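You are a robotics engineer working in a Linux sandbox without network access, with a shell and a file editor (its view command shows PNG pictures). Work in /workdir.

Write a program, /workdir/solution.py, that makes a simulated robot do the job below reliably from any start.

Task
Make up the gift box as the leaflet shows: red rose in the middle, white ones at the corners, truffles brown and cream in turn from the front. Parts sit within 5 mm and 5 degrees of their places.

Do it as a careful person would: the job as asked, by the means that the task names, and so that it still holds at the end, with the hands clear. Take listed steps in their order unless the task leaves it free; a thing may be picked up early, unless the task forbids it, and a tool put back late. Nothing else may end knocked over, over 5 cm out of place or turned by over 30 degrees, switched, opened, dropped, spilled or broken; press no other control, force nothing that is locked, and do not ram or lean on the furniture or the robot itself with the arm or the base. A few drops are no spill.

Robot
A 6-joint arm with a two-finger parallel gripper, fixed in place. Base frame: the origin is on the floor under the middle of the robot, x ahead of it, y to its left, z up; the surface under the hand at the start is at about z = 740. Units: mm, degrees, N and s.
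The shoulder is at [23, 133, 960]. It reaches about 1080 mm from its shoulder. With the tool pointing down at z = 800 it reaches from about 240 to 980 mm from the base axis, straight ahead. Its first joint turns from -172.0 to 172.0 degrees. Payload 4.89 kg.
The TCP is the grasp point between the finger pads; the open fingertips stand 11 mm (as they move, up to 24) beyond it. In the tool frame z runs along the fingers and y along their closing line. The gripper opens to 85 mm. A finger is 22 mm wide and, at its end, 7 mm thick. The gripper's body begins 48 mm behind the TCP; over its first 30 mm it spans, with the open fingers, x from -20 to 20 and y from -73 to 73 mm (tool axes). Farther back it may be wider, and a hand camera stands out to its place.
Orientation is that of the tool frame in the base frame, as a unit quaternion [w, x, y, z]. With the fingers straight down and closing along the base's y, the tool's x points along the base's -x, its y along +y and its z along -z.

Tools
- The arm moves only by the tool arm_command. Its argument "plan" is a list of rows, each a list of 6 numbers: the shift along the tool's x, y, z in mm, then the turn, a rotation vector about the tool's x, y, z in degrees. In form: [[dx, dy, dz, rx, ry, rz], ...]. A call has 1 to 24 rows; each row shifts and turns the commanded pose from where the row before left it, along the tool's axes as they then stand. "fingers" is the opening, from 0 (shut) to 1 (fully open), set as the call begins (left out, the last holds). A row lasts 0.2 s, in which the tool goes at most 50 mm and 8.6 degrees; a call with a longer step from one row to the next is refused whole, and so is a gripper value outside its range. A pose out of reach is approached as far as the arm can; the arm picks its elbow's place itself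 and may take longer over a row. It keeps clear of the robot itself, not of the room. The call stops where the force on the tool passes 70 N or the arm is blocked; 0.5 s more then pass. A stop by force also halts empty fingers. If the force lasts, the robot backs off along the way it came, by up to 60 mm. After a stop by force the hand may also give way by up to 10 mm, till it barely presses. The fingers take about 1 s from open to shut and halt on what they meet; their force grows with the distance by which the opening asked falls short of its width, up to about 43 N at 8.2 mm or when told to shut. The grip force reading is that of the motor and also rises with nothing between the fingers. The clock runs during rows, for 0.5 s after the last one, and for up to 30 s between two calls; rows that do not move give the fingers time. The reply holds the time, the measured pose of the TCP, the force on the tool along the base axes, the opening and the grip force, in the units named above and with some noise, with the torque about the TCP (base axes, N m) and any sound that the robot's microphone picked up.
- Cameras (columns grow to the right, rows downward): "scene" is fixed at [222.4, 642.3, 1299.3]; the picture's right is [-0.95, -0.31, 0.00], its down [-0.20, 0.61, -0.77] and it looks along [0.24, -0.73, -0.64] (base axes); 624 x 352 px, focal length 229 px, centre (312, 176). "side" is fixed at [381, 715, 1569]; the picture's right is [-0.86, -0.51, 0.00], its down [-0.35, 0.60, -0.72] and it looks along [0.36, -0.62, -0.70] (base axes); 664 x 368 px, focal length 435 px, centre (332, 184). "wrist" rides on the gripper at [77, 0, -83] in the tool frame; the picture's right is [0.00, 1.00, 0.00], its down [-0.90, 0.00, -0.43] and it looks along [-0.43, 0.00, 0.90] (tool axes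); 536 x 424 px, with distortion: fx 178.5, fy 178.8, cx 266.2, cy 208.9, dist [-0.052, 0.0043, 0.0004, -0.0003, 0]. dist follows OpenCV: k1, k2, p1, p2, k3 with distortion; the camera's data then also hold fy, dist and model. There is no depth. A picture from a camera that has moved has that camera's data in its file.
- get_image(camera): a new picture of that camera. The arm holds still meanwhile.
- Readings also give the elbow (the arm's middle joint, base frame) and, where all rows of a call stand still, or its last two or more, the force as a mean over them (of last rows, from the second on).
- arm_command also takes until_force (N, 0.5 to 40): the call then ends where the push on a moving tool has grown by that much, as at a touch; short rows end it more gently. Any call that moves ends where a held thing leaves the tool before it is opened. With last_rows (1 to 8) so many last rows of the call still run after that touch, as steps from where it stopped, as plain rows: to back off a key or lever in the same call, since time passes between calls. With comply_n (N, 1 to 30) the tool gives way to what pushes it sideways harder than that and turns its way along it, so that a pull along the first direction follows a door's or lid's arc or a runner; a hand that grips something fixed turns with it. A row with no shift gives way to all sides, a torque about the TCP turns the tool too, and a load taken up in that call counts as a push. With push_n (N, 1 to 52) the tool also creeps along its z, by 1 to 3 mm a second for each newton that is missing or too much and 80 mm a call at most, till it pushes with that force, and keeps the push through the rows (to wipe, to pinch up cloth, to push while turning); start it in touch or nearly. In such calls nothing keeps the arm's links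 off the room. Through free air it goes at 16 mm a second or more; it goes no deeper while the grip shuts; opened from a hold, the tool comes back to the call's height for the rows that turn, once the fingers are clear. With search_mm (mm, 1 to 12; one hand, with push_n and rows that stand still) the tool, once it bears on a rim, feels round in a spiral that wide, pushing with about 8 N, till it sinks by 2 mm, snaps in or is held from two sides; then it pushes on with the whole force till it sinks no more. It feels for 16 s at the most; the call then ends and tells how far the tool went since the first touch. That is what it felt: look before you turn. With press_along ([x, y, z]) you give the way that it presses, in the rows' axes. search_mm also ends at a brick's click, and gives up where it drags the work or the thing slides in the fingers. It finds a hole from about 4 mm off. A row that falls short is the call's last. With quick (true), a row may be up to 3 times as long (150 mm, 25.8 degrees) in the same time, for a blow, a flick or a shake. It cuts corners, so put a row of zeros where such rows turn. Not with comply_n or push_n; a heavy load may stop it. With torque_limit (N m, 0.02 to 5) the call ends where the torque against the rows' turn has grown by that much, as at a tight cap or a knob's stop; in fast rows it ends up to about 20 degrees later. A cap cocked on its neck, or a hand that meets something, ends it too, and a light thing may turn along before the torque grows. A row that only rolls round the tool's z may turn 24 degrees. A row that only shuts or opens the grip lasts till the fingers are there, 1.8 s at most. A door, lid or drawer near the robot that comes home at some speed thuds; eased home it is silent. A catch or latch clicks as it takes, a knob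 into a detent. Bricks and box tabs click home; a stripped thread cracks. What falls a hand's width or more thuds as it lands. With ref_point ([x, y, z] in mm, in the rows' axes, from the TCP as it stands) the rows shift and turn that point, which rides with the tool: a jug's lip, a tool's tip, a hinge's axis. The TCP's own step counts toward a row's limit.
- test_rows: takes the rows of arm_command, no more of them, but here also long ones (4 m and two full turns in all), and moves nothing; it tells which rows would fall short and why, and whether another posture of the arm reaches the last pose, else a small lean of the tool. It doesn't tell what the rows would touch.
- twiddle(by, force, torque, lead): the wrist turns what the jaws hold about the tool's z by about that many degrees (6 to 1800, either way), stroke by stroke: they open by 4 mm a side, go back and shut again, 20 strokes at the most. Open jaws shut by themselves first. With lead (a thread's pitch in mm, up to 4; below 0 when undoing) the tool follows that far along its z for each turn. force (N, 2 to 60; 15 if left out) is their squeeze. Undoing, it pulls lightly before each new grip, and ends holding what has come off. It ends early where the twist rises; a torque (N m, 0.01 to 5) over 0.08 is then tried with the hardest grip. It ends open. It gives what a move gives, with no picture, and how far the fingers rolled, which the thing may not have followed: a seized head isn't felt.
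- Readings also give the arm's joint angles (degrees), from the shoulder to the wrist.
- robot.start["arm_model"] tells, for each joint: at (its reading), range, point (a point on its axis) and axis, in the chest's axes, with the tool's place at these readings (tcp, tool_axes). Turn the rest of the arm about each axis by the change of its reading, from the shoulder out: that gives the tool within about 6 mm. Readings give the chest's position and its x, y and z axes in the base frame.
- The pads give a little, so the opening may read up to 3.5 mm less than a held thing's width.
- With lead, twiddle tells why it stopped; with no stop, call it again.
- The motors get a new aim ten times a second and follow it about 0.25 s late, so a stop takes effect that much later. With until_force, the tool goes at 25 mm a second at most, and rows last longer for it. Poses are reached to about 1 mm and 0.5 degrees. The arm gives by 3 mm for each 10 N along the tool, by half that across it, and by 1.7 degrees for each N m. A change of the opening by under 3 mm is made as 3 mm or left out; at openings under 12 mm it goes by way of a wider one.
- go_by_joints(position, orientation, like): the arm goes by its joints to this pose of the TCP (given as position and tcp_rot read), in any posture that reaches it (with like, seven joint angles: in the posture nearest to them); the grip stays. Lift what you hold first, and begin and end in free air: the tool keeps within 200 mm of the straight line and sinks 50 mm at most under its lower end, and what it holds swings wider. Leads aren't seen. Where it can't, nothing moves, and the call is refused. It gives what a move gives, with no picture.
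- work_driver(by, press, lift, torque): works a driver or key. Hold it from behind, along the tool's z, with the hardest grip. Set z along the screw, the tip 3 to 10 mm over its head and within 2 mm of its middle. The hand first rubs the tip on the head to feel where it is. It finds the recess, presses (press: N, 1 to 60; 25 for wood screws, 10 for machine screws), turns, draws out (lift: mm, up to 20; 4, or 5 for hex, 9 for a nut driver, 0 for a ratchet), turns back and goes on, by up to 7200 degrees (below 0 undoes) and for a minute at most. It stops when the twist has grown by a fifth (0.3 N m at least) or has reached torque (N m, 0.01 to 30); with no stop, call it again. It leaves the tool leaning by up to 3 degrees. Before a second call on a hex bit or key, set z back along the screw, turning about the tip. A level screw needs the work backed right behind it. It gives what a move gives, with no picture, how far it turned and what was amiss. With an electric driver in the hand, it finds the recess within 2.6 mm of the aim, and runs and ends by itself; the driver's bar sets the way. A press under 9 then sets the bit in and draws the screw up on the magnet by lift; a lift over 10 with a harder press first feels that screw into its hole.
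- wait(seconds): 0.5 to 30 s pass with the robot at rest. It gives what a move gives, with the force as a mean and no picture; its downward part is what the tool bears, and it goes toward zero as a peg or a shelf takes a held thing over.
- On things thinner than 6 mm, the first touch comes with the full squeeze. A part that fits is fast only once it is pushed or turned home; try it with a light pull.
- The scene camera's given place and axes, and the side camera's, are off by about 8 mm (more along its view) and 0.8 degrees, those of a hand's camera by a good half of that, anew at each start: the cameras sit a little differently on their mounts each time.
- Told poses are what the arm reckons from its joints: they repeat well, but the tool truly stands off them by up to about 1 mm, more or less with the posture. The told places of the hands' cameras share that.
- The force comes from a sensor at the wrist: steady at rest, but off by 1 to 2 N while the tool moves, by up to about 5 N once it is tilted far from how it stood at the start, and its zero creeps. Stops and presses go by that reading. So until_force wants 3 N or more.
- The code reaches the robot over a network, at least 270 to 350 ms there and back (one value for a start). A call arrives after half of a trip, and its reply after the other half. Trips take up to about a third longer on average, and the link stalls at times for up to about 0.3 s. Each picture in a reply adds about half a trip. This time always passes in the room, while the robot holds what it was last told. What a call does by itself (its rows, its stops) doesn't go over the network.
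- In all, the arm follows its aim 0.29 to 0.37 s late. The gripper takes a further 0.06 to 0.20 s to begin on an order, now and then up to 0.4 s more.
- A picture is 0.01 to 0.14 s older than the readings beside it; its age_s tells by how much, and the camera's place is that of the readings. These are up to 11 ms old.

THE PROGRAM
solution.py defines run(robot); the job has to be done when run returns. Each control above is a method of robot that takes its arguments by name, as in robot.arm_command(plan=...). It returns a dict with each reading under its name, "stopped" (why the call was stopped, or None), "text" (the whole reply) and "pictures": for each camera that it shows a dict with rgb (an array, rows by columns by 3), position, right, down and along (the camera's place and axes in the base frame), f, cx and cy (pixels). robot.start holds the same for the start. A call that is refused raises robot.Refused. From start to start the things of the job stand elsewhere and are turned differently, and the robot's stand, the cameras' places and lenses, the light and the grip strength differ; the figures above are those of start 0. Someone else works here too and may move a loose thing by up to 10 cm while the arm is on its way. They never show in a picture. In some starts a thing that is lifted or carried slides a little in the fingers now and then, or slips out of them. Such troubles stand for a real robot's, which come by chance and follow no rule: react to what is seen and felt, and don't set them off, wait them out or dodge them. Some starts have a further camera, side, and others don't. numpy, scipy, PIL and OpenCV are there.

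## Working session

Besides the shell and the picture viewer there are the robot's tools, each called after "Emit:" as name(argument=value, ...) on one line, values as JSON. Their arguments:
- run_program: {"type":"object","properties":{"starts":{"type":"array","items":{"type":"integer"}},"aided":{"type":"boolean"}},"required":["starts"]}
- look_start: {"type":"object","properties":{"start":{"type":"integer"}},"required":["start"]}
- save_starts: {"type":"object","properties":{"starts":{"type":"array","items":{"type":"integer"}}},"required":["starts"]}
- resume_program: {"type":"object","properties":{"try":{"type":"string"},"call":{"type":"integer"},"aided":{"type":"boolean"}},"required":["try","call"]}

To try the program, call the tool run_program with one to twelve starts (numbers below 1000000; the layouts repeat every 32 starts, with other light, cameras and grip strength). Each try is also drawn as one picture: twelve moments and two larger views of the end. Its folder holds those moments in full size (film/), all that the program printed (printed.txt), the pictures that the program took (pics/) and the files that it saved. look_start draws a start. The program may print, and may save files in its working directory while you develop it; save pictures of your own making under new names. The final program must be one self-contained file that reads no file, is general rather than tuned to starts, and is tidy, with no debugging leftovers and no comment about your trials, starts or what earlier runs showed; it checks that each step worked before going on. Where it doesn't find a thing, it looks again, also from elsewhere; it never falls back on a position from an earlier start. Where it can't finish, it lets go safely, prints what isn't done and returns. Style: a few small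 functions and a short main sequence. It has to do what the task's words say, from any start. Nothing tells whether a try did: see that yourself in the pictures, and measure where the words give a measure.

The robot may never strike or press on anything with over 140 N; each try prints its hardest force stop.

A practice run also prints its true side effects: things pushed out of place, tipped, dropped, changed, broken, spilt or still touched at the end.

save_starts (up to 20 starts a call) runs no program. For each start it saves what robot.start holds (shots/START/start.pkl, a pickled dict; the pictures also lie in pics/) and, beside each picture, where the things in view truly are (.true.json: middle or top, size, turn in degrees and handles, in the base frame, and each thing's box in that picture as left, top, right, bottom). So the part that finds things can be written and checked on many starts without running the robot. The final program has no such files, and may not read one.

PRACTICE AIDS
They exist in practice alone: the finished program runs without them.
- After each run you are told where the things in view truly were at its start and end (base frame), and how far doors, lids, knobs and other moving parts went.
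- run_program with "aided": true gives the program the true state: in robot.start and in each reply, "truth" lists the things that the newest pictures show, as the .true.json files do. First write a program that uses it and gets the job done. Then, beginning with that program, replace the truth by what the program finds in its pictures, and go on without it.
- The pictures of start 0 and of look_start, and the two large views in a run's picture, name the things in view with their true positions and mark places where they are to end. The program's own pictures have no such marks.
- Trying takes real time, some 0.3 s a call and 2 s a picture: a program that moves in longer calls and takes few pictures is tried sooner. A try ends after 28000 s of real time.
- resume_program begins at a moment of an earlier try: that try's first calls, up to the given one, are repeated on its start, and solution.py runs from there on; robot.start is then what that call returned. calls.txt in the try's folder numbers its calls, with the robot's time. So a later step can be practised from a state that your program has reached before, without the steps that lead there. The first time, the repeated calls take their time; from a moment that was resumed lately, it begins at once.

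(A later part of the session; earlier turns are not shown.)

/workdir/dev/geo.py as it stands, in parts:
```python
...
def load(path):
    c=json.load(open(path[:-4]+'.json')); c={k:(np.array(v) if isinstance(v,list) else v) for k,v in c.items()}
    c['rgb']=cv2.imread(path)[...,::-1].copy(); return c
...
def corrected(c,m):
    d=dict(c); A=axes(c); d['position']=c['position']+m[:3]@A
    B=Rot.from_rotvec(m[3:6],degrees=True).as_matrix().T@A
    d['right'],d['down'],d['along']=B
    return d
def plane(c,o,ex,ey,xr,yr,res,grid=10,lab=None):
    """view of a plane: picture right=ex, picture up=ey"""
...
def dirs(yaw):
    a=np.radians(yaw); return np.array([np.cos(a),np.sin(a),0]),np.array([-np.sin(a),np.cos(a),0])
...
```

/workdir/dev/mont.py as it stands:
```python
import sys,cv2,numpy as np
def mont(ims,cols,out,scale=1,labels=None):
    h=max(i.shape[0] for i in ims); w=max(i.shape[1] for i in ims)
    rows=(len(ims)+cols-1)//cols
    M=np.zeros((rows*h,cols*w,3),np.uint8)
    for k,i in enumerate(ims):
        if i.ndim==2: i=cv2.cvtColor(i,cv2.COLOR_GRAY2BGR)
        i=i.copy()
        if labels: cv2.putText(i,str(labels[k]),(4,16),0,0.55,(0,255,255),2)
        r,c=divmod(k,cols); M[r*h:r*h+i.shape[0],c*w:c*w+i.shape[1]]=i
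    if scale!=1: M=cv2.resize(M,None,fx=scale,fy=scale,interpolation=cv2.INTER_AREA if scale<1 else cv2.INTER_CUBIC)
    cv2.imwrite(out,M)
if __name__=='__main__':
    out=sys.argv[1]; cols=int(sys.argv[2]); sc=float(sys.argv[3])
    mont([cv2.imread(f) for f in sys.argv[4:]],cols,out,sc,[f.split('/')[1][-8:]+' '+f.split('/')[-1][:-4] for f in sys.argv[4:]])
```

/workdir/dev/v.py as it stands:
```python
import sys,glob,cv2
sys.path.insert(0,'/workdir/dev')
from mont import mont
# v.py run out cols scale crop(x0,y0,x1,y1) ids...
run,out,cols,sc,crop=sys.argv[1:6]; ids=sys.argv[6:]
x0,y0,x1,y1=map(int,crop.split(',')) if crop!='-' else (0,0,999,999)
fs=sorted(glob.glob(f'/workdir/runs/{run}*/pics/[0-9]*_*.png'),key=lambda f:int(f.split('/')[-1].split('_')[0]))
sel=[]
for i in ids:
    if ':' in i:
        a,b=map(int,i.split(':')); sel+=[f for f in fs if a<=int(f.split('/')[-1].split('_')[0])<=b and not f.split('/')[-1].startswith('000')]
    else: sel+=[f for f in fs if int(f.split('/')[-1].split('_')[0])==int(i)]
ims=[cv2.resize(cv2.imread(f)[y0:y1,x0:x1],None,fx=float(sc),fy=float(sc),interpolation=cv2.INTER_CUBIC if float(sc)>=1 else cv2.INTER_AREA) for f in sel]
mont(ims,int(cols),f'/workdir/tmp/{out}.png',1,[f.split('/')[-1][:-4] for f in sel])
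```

View /workdir/tmp/a.png

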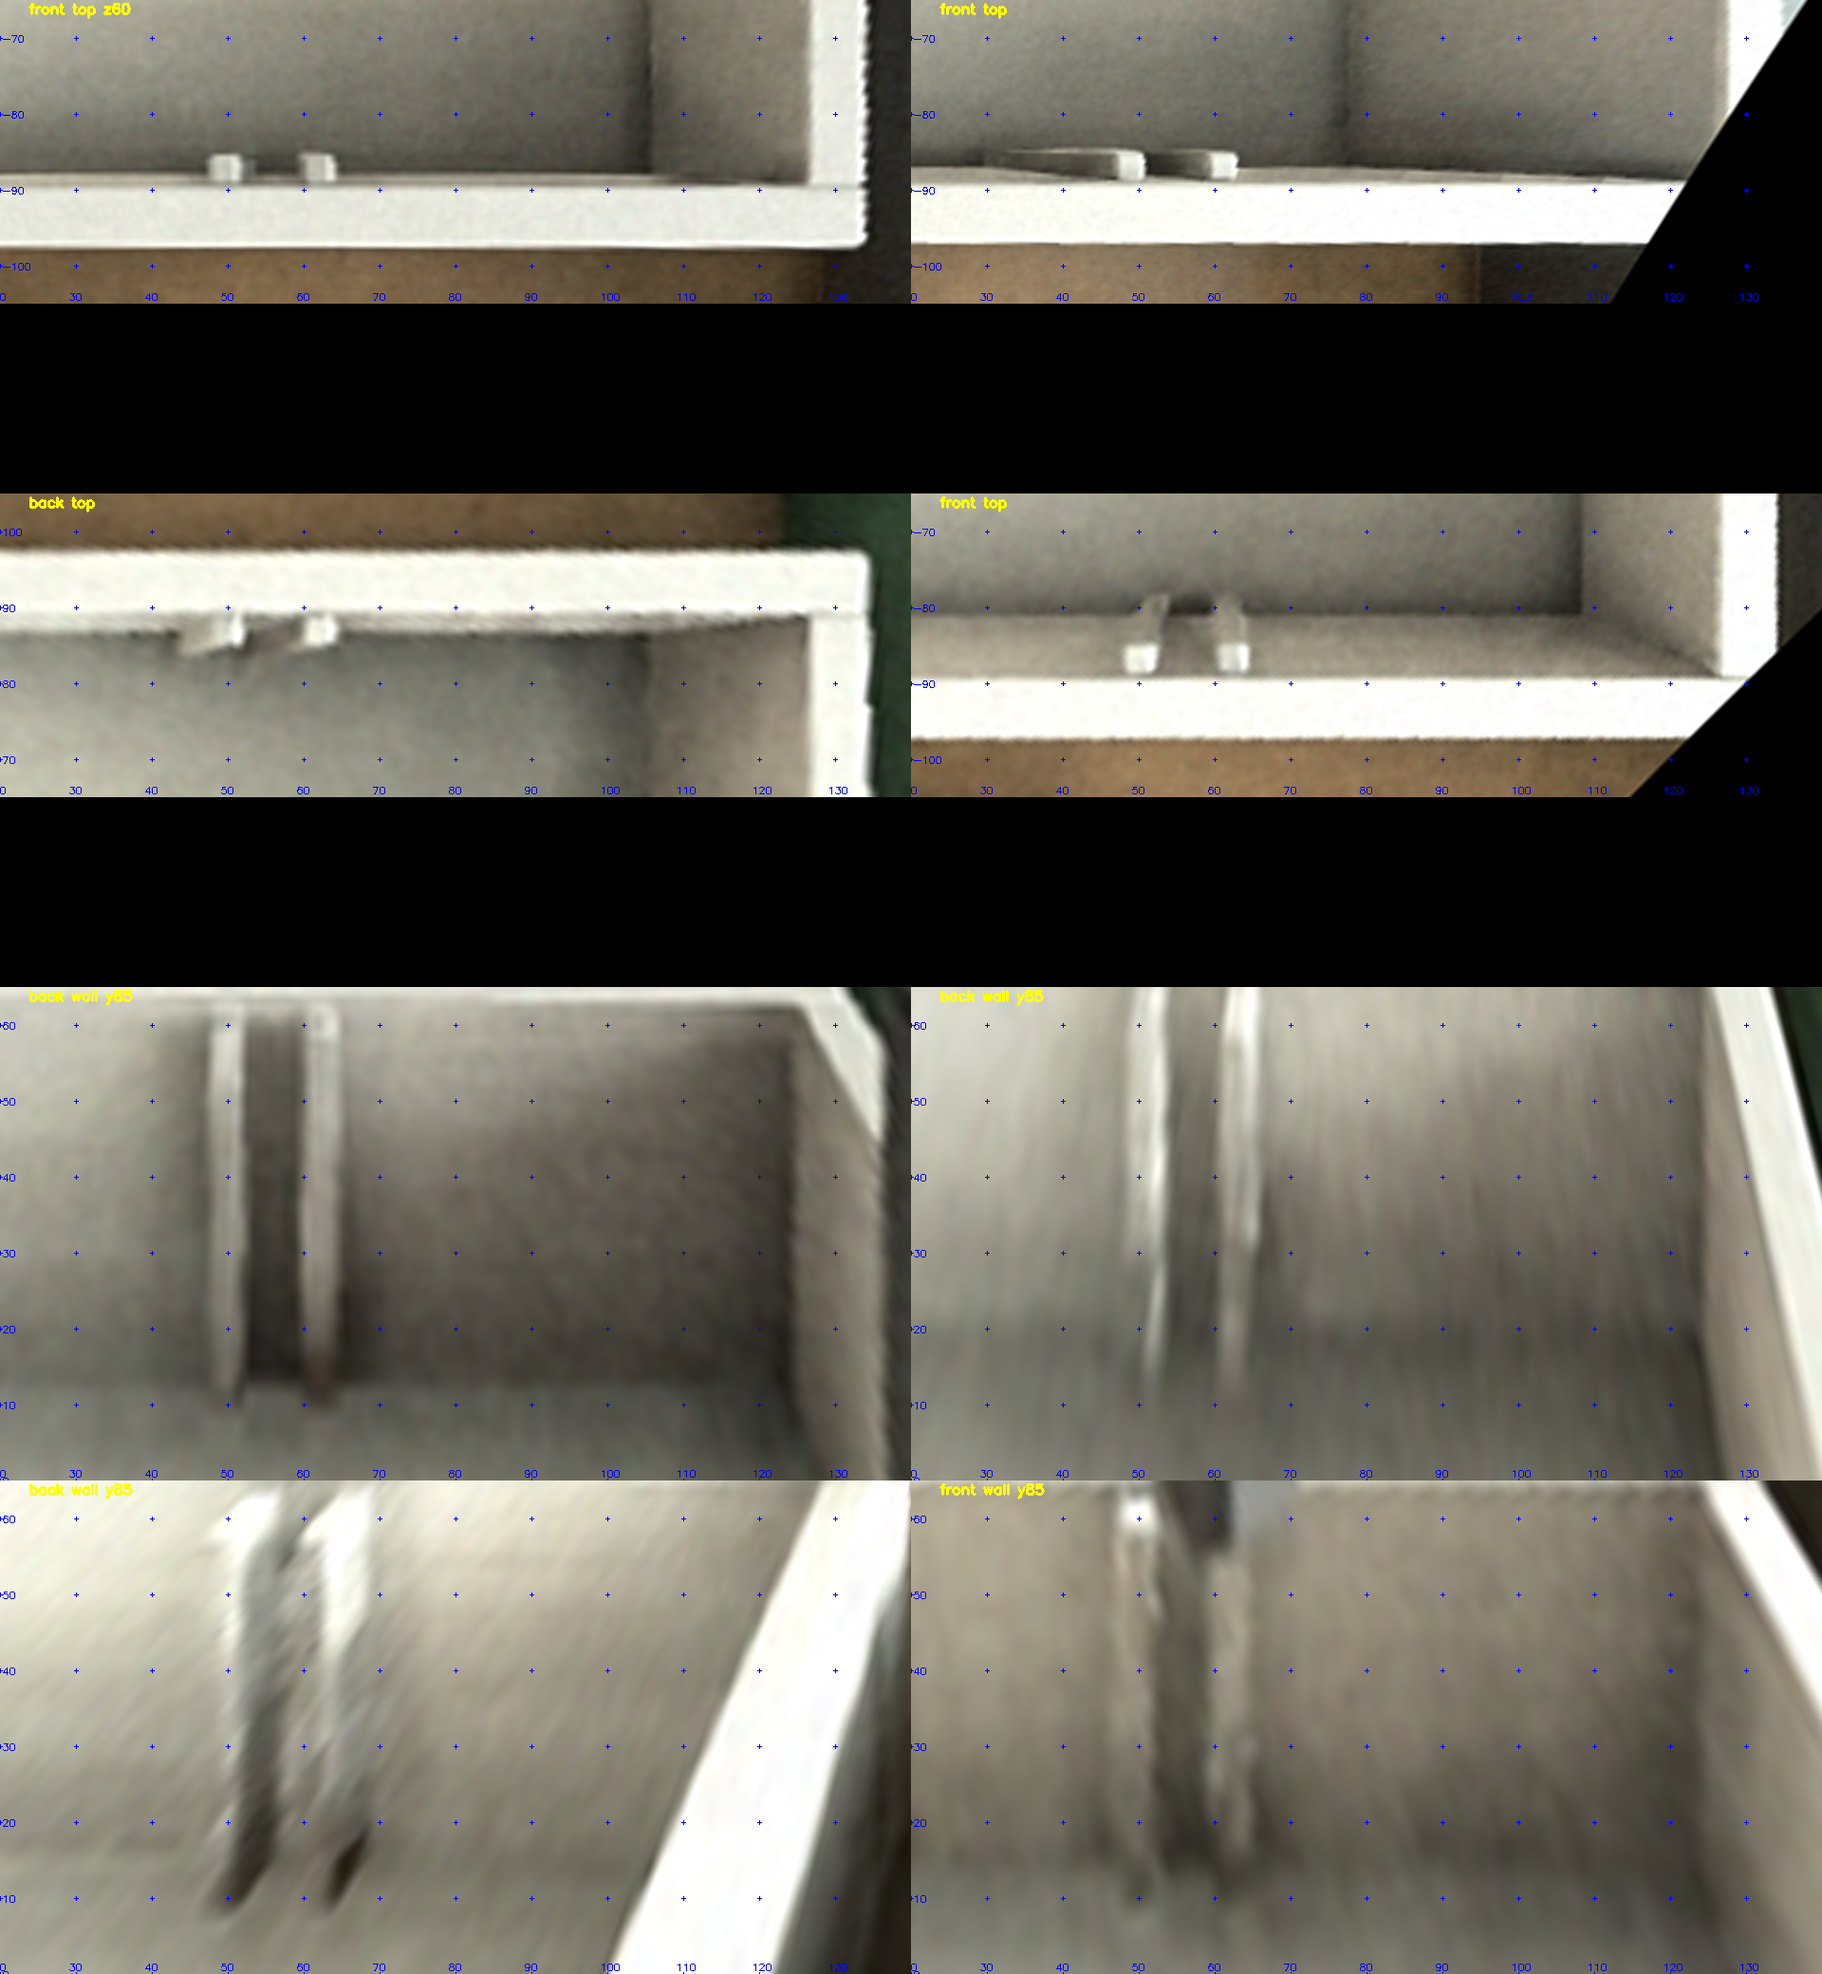

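```bash
cd /workdir; python3 dev/v.py 005 a 5 0.75 0,0,536,330 141:206; cat > dev/h.py <<'E'
import sys,glob; sys.path.insert(0,'/workdir/dev')
from geo import *
from mont import mont
m=np.load('/workdir/tmp/m0.npy')
def V(r,i,m=m):
    return corrected(load(glob.glob(f'/workdir/runs/{r:03d}*/pics/{i:03d}_wrist.png')[0]),m)
E
python3 - <<'E'
import sys; sys.path.insert(0,'/workdir/dev')
from h import *
o=np.array([639.5,-479,738.7]); ex,ey=dirs(133)
ims=[plane(V(r,i),o+z*Z,ex,ey,(-45,45),(-100,100),.2,lab=f'{i} z{z}') for r,i,z in [(5,183,40),(5,186,40),(5,190,40),(5,193,40),(5,183,50),(5,186,50),(5,190,50),(5,193,50)]]
mont(ims,4,'/workdir/tmp/b.png')
E
```

```text
(no output)
```

View /workdir/tmp/a.png

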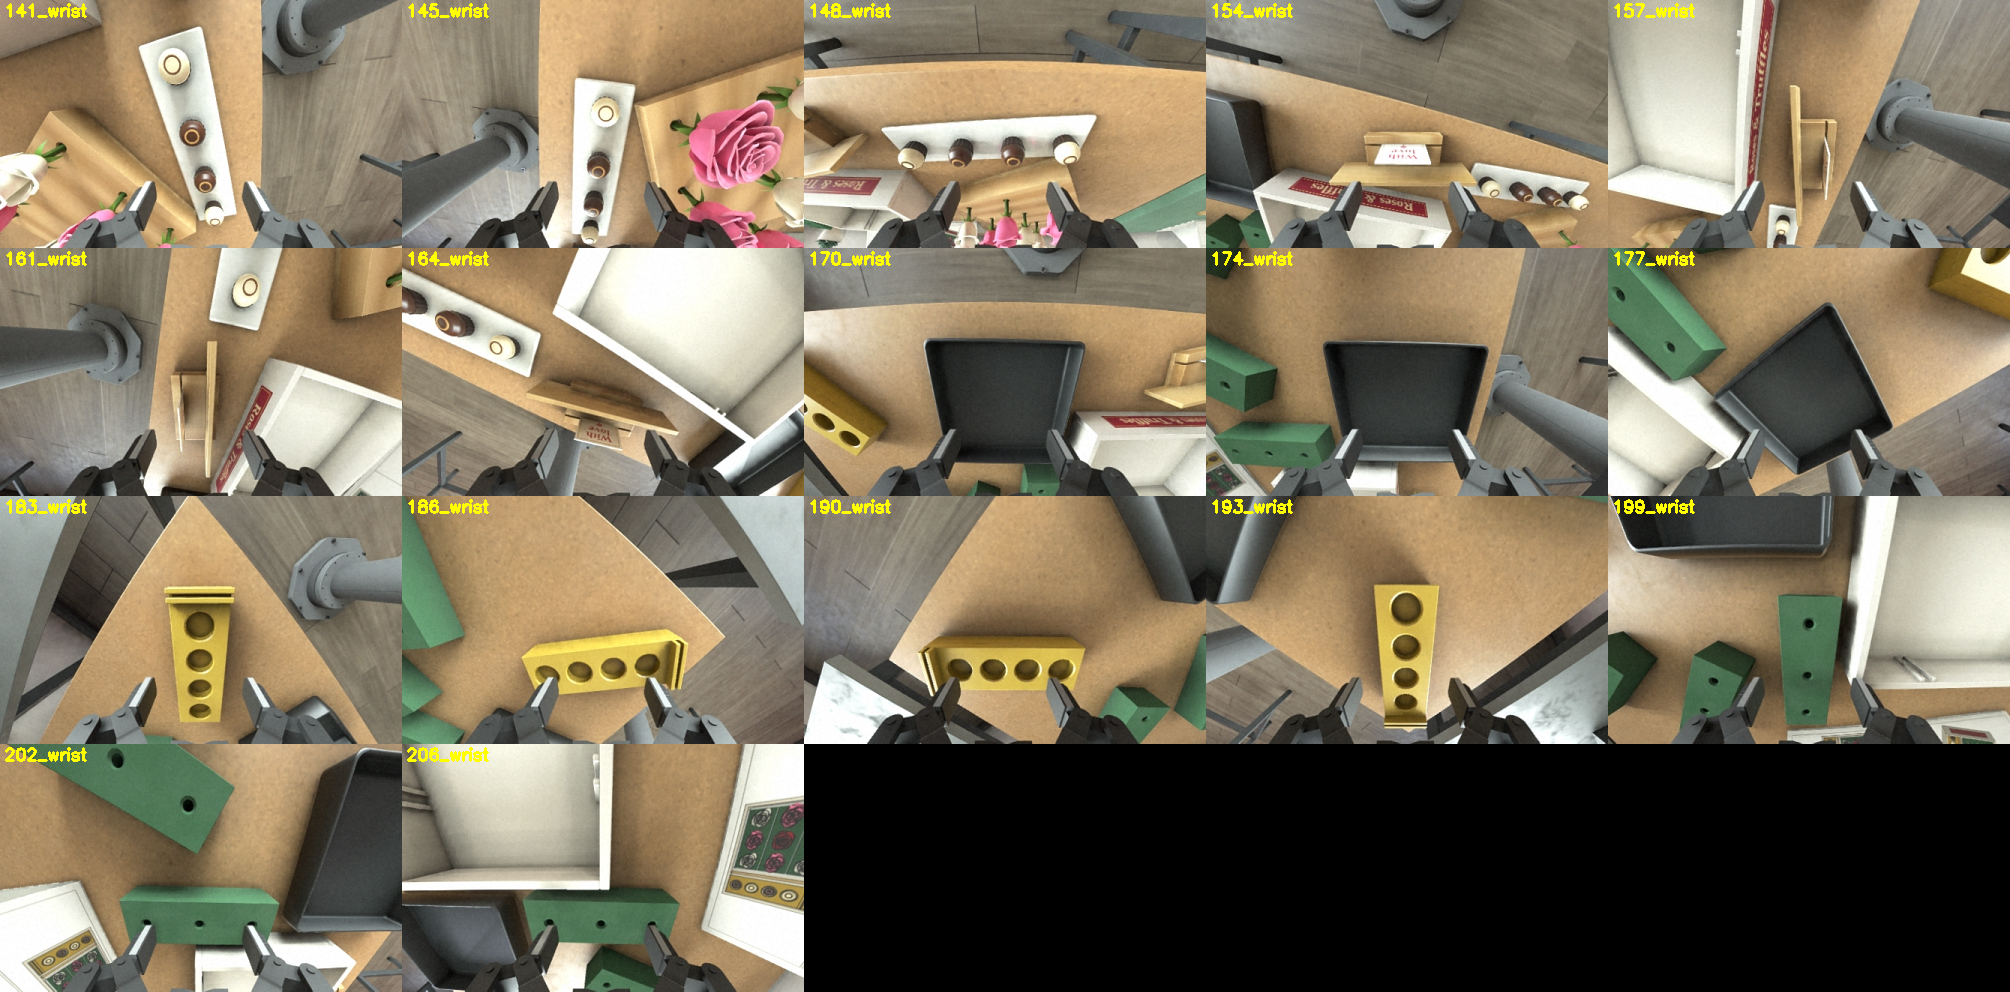

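View /workdir/tmp/b.png

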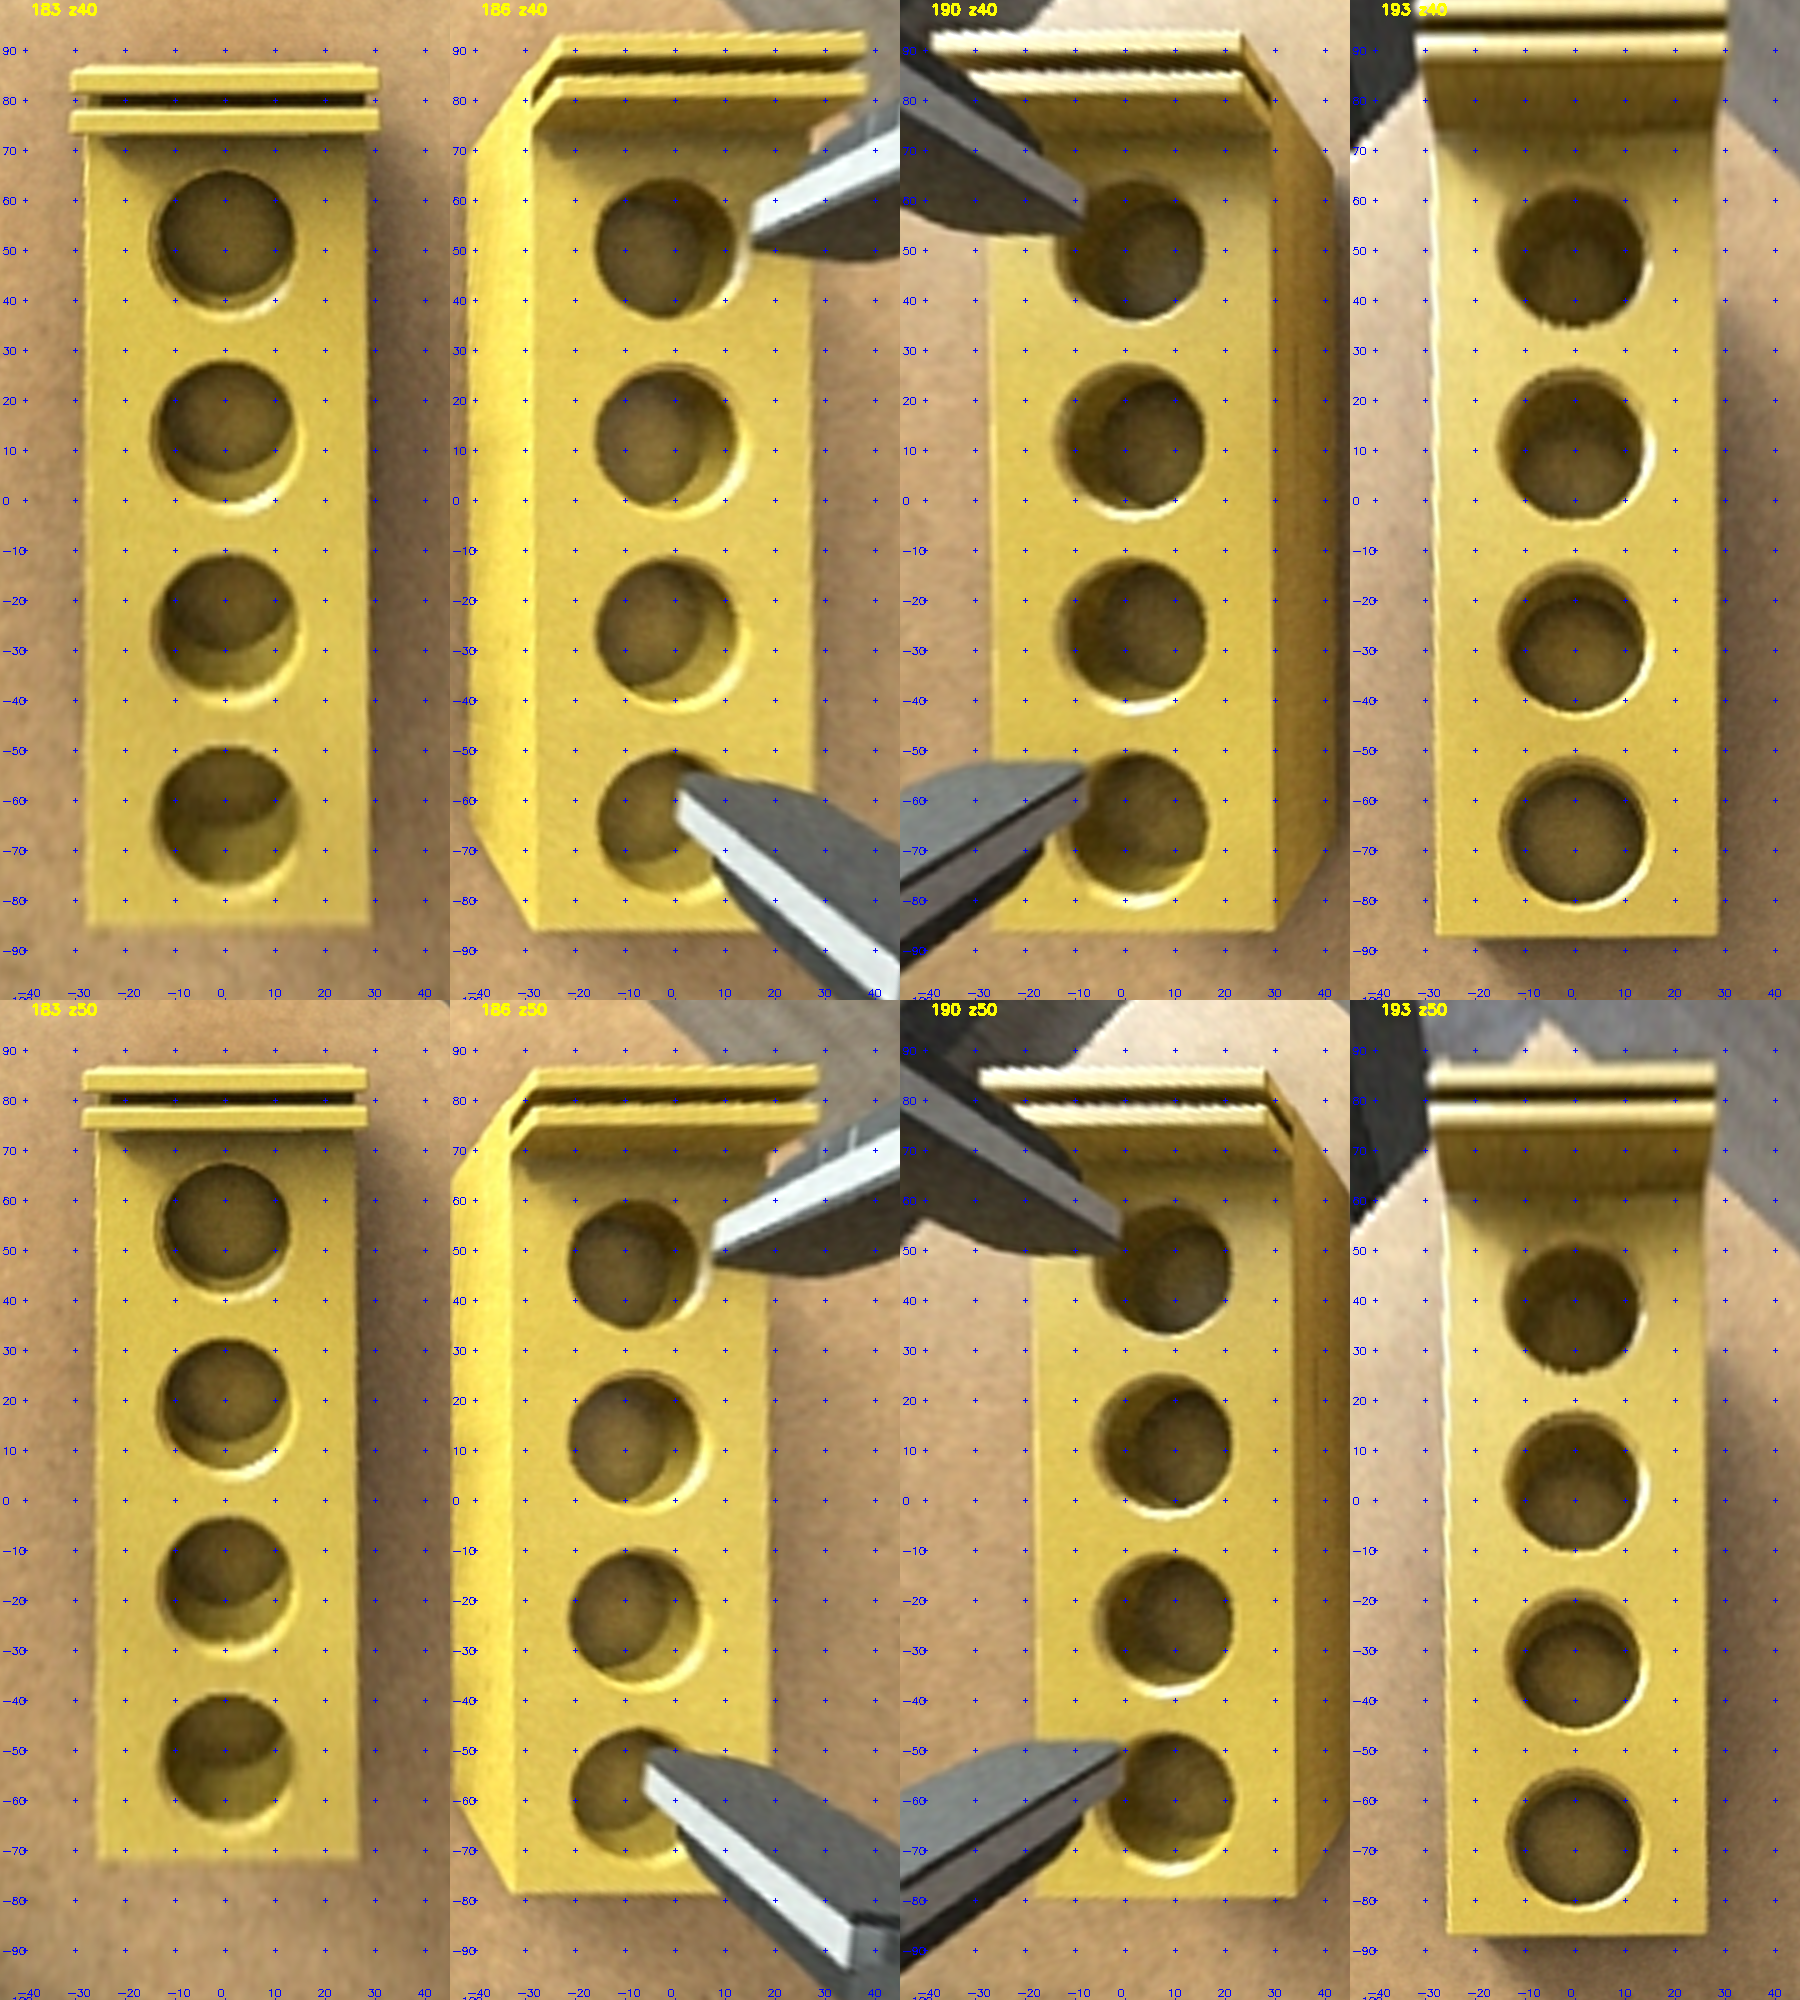

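```bash
cd /workdir; python3 - <<'E'
import sys; sys.path.insert(0,'/workdir/dev')
from h import *
o=np.array([848.5,-141,738.7]); ex,ey=dirs(-1)
ims=[plane(V(r,i),o+z*Z,ex,ey,(-90,90),(-35,35),.2,lab=f'{i} z{z}') for r,i,z in [(5,199,44),(5,202,44)]]
o=np.array([645.5,-206,738.7]); ex,ey=dirs(-91)
ims+=[plane(V(r,i),o+z*Z,ex,ey,(-90,90),(-95,-25),.2,lab=f'{i} z{z}') for r,i,z in [(5,170,36)]]
ims+=[plane(V(r,i),o+z*Z,ex,ey,(-90,90),(25,95),.2,lab=f'{i} z{z}') for r,i,z in [(5,199,36)]]
o=np.array([602.5,86,738.7]); ex,ey=dirs(14)
ims+=[plane(V(r,i),o+z*Z,-ey,ex,(-90,90),(-50,20),.2,lab=f'{i} z{z}') for r,i,z in [(5,157,56),(5,161,56),(5,157,20),(5,161,20)]]
ims+=[plane(V(r,i),o+z*ex,-ey,Z,(-90,90),(0,70),.2,lab=f'{i} x{z}') for r,i,z in [(5,154,-30),(4,33,-30)]]
mont(ims,2,'/workdir/tmp/b.png')
E
```

```text
(no output)
```

View /workdir/tmp/b.png

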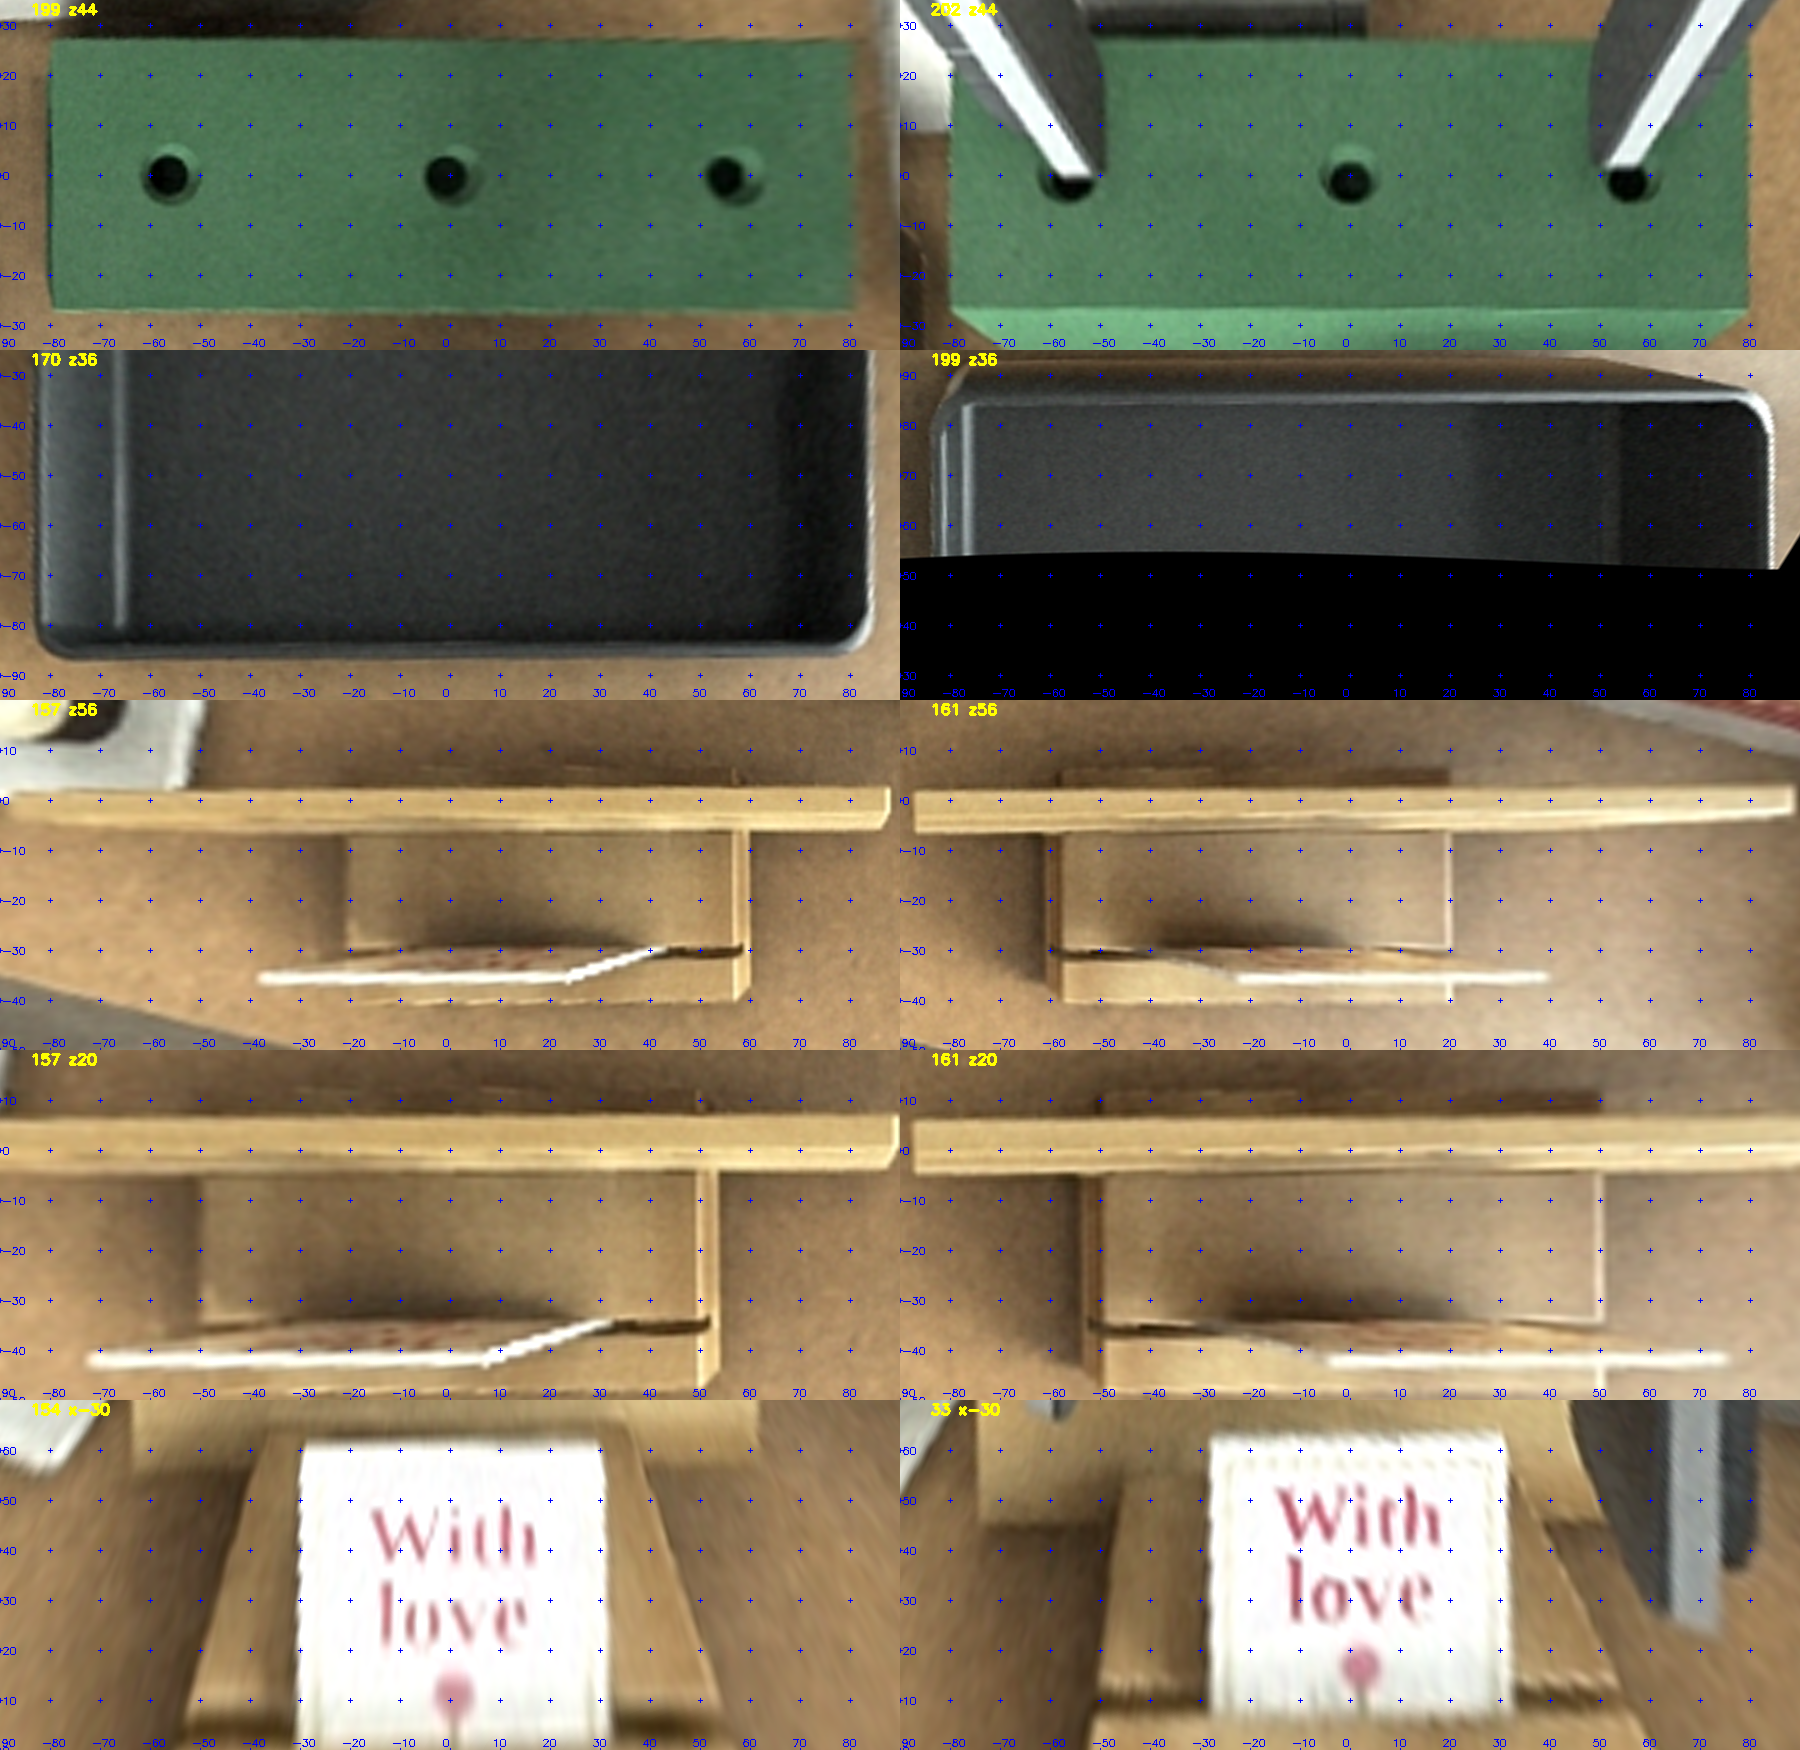

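```bash
cd /workdir; python3 - <<'E'
import sys; sys.path.insert(0,'/workdir/dev')
from h import *
def side(c,o,xr,zr,res,lab):
    d=o-c['position']; d[2]=0; d/=np.linalg.norm(d); ex=np.array([d[1],-d[0],0])
    el=np.degrees(np.arctan2(c['position'][2]-o[2]-(zr[0]+zr[1])/2,np.linalg.norm((o-c['position'])[:2])))
    return plane(c,o,ex,Z,xr,zr,res,lab=f'{lab} el{el:.0f}')
ims=[]
for z in (36,40,44,48):
    ims+=[plane(V(r,i),np.array([585,330,738.7+z]),[0,-1,0],[1,0,0],(-110,110),(-25,25),.25,lab=f'{i} z{z}') for r,i in [(5,141),(5,145)]]
mont(ims,2,'/workdir/tmp/b.png')
ims=[]
for (r,i,o) in [(4,26,[740,274,738.7]),(4,26,[810,300,738.7]),(4,26,[884,324,738.7]),(4,56,[714,343,738.7]),(4,56,[740,274,738.7]),(4,23,[740,274,738.7]),(4,23,[810,300,738.7]),(4,23,[884,324,738.7])]:
    ims.append(side(V(r,i),np.array(o,float)-[.5,1.2,0],(-40,40),(0,125),.2,f'{i}'))
mont(ims,4,'/workdir/tmp/a.png')
E
```

```text
(no output)
```

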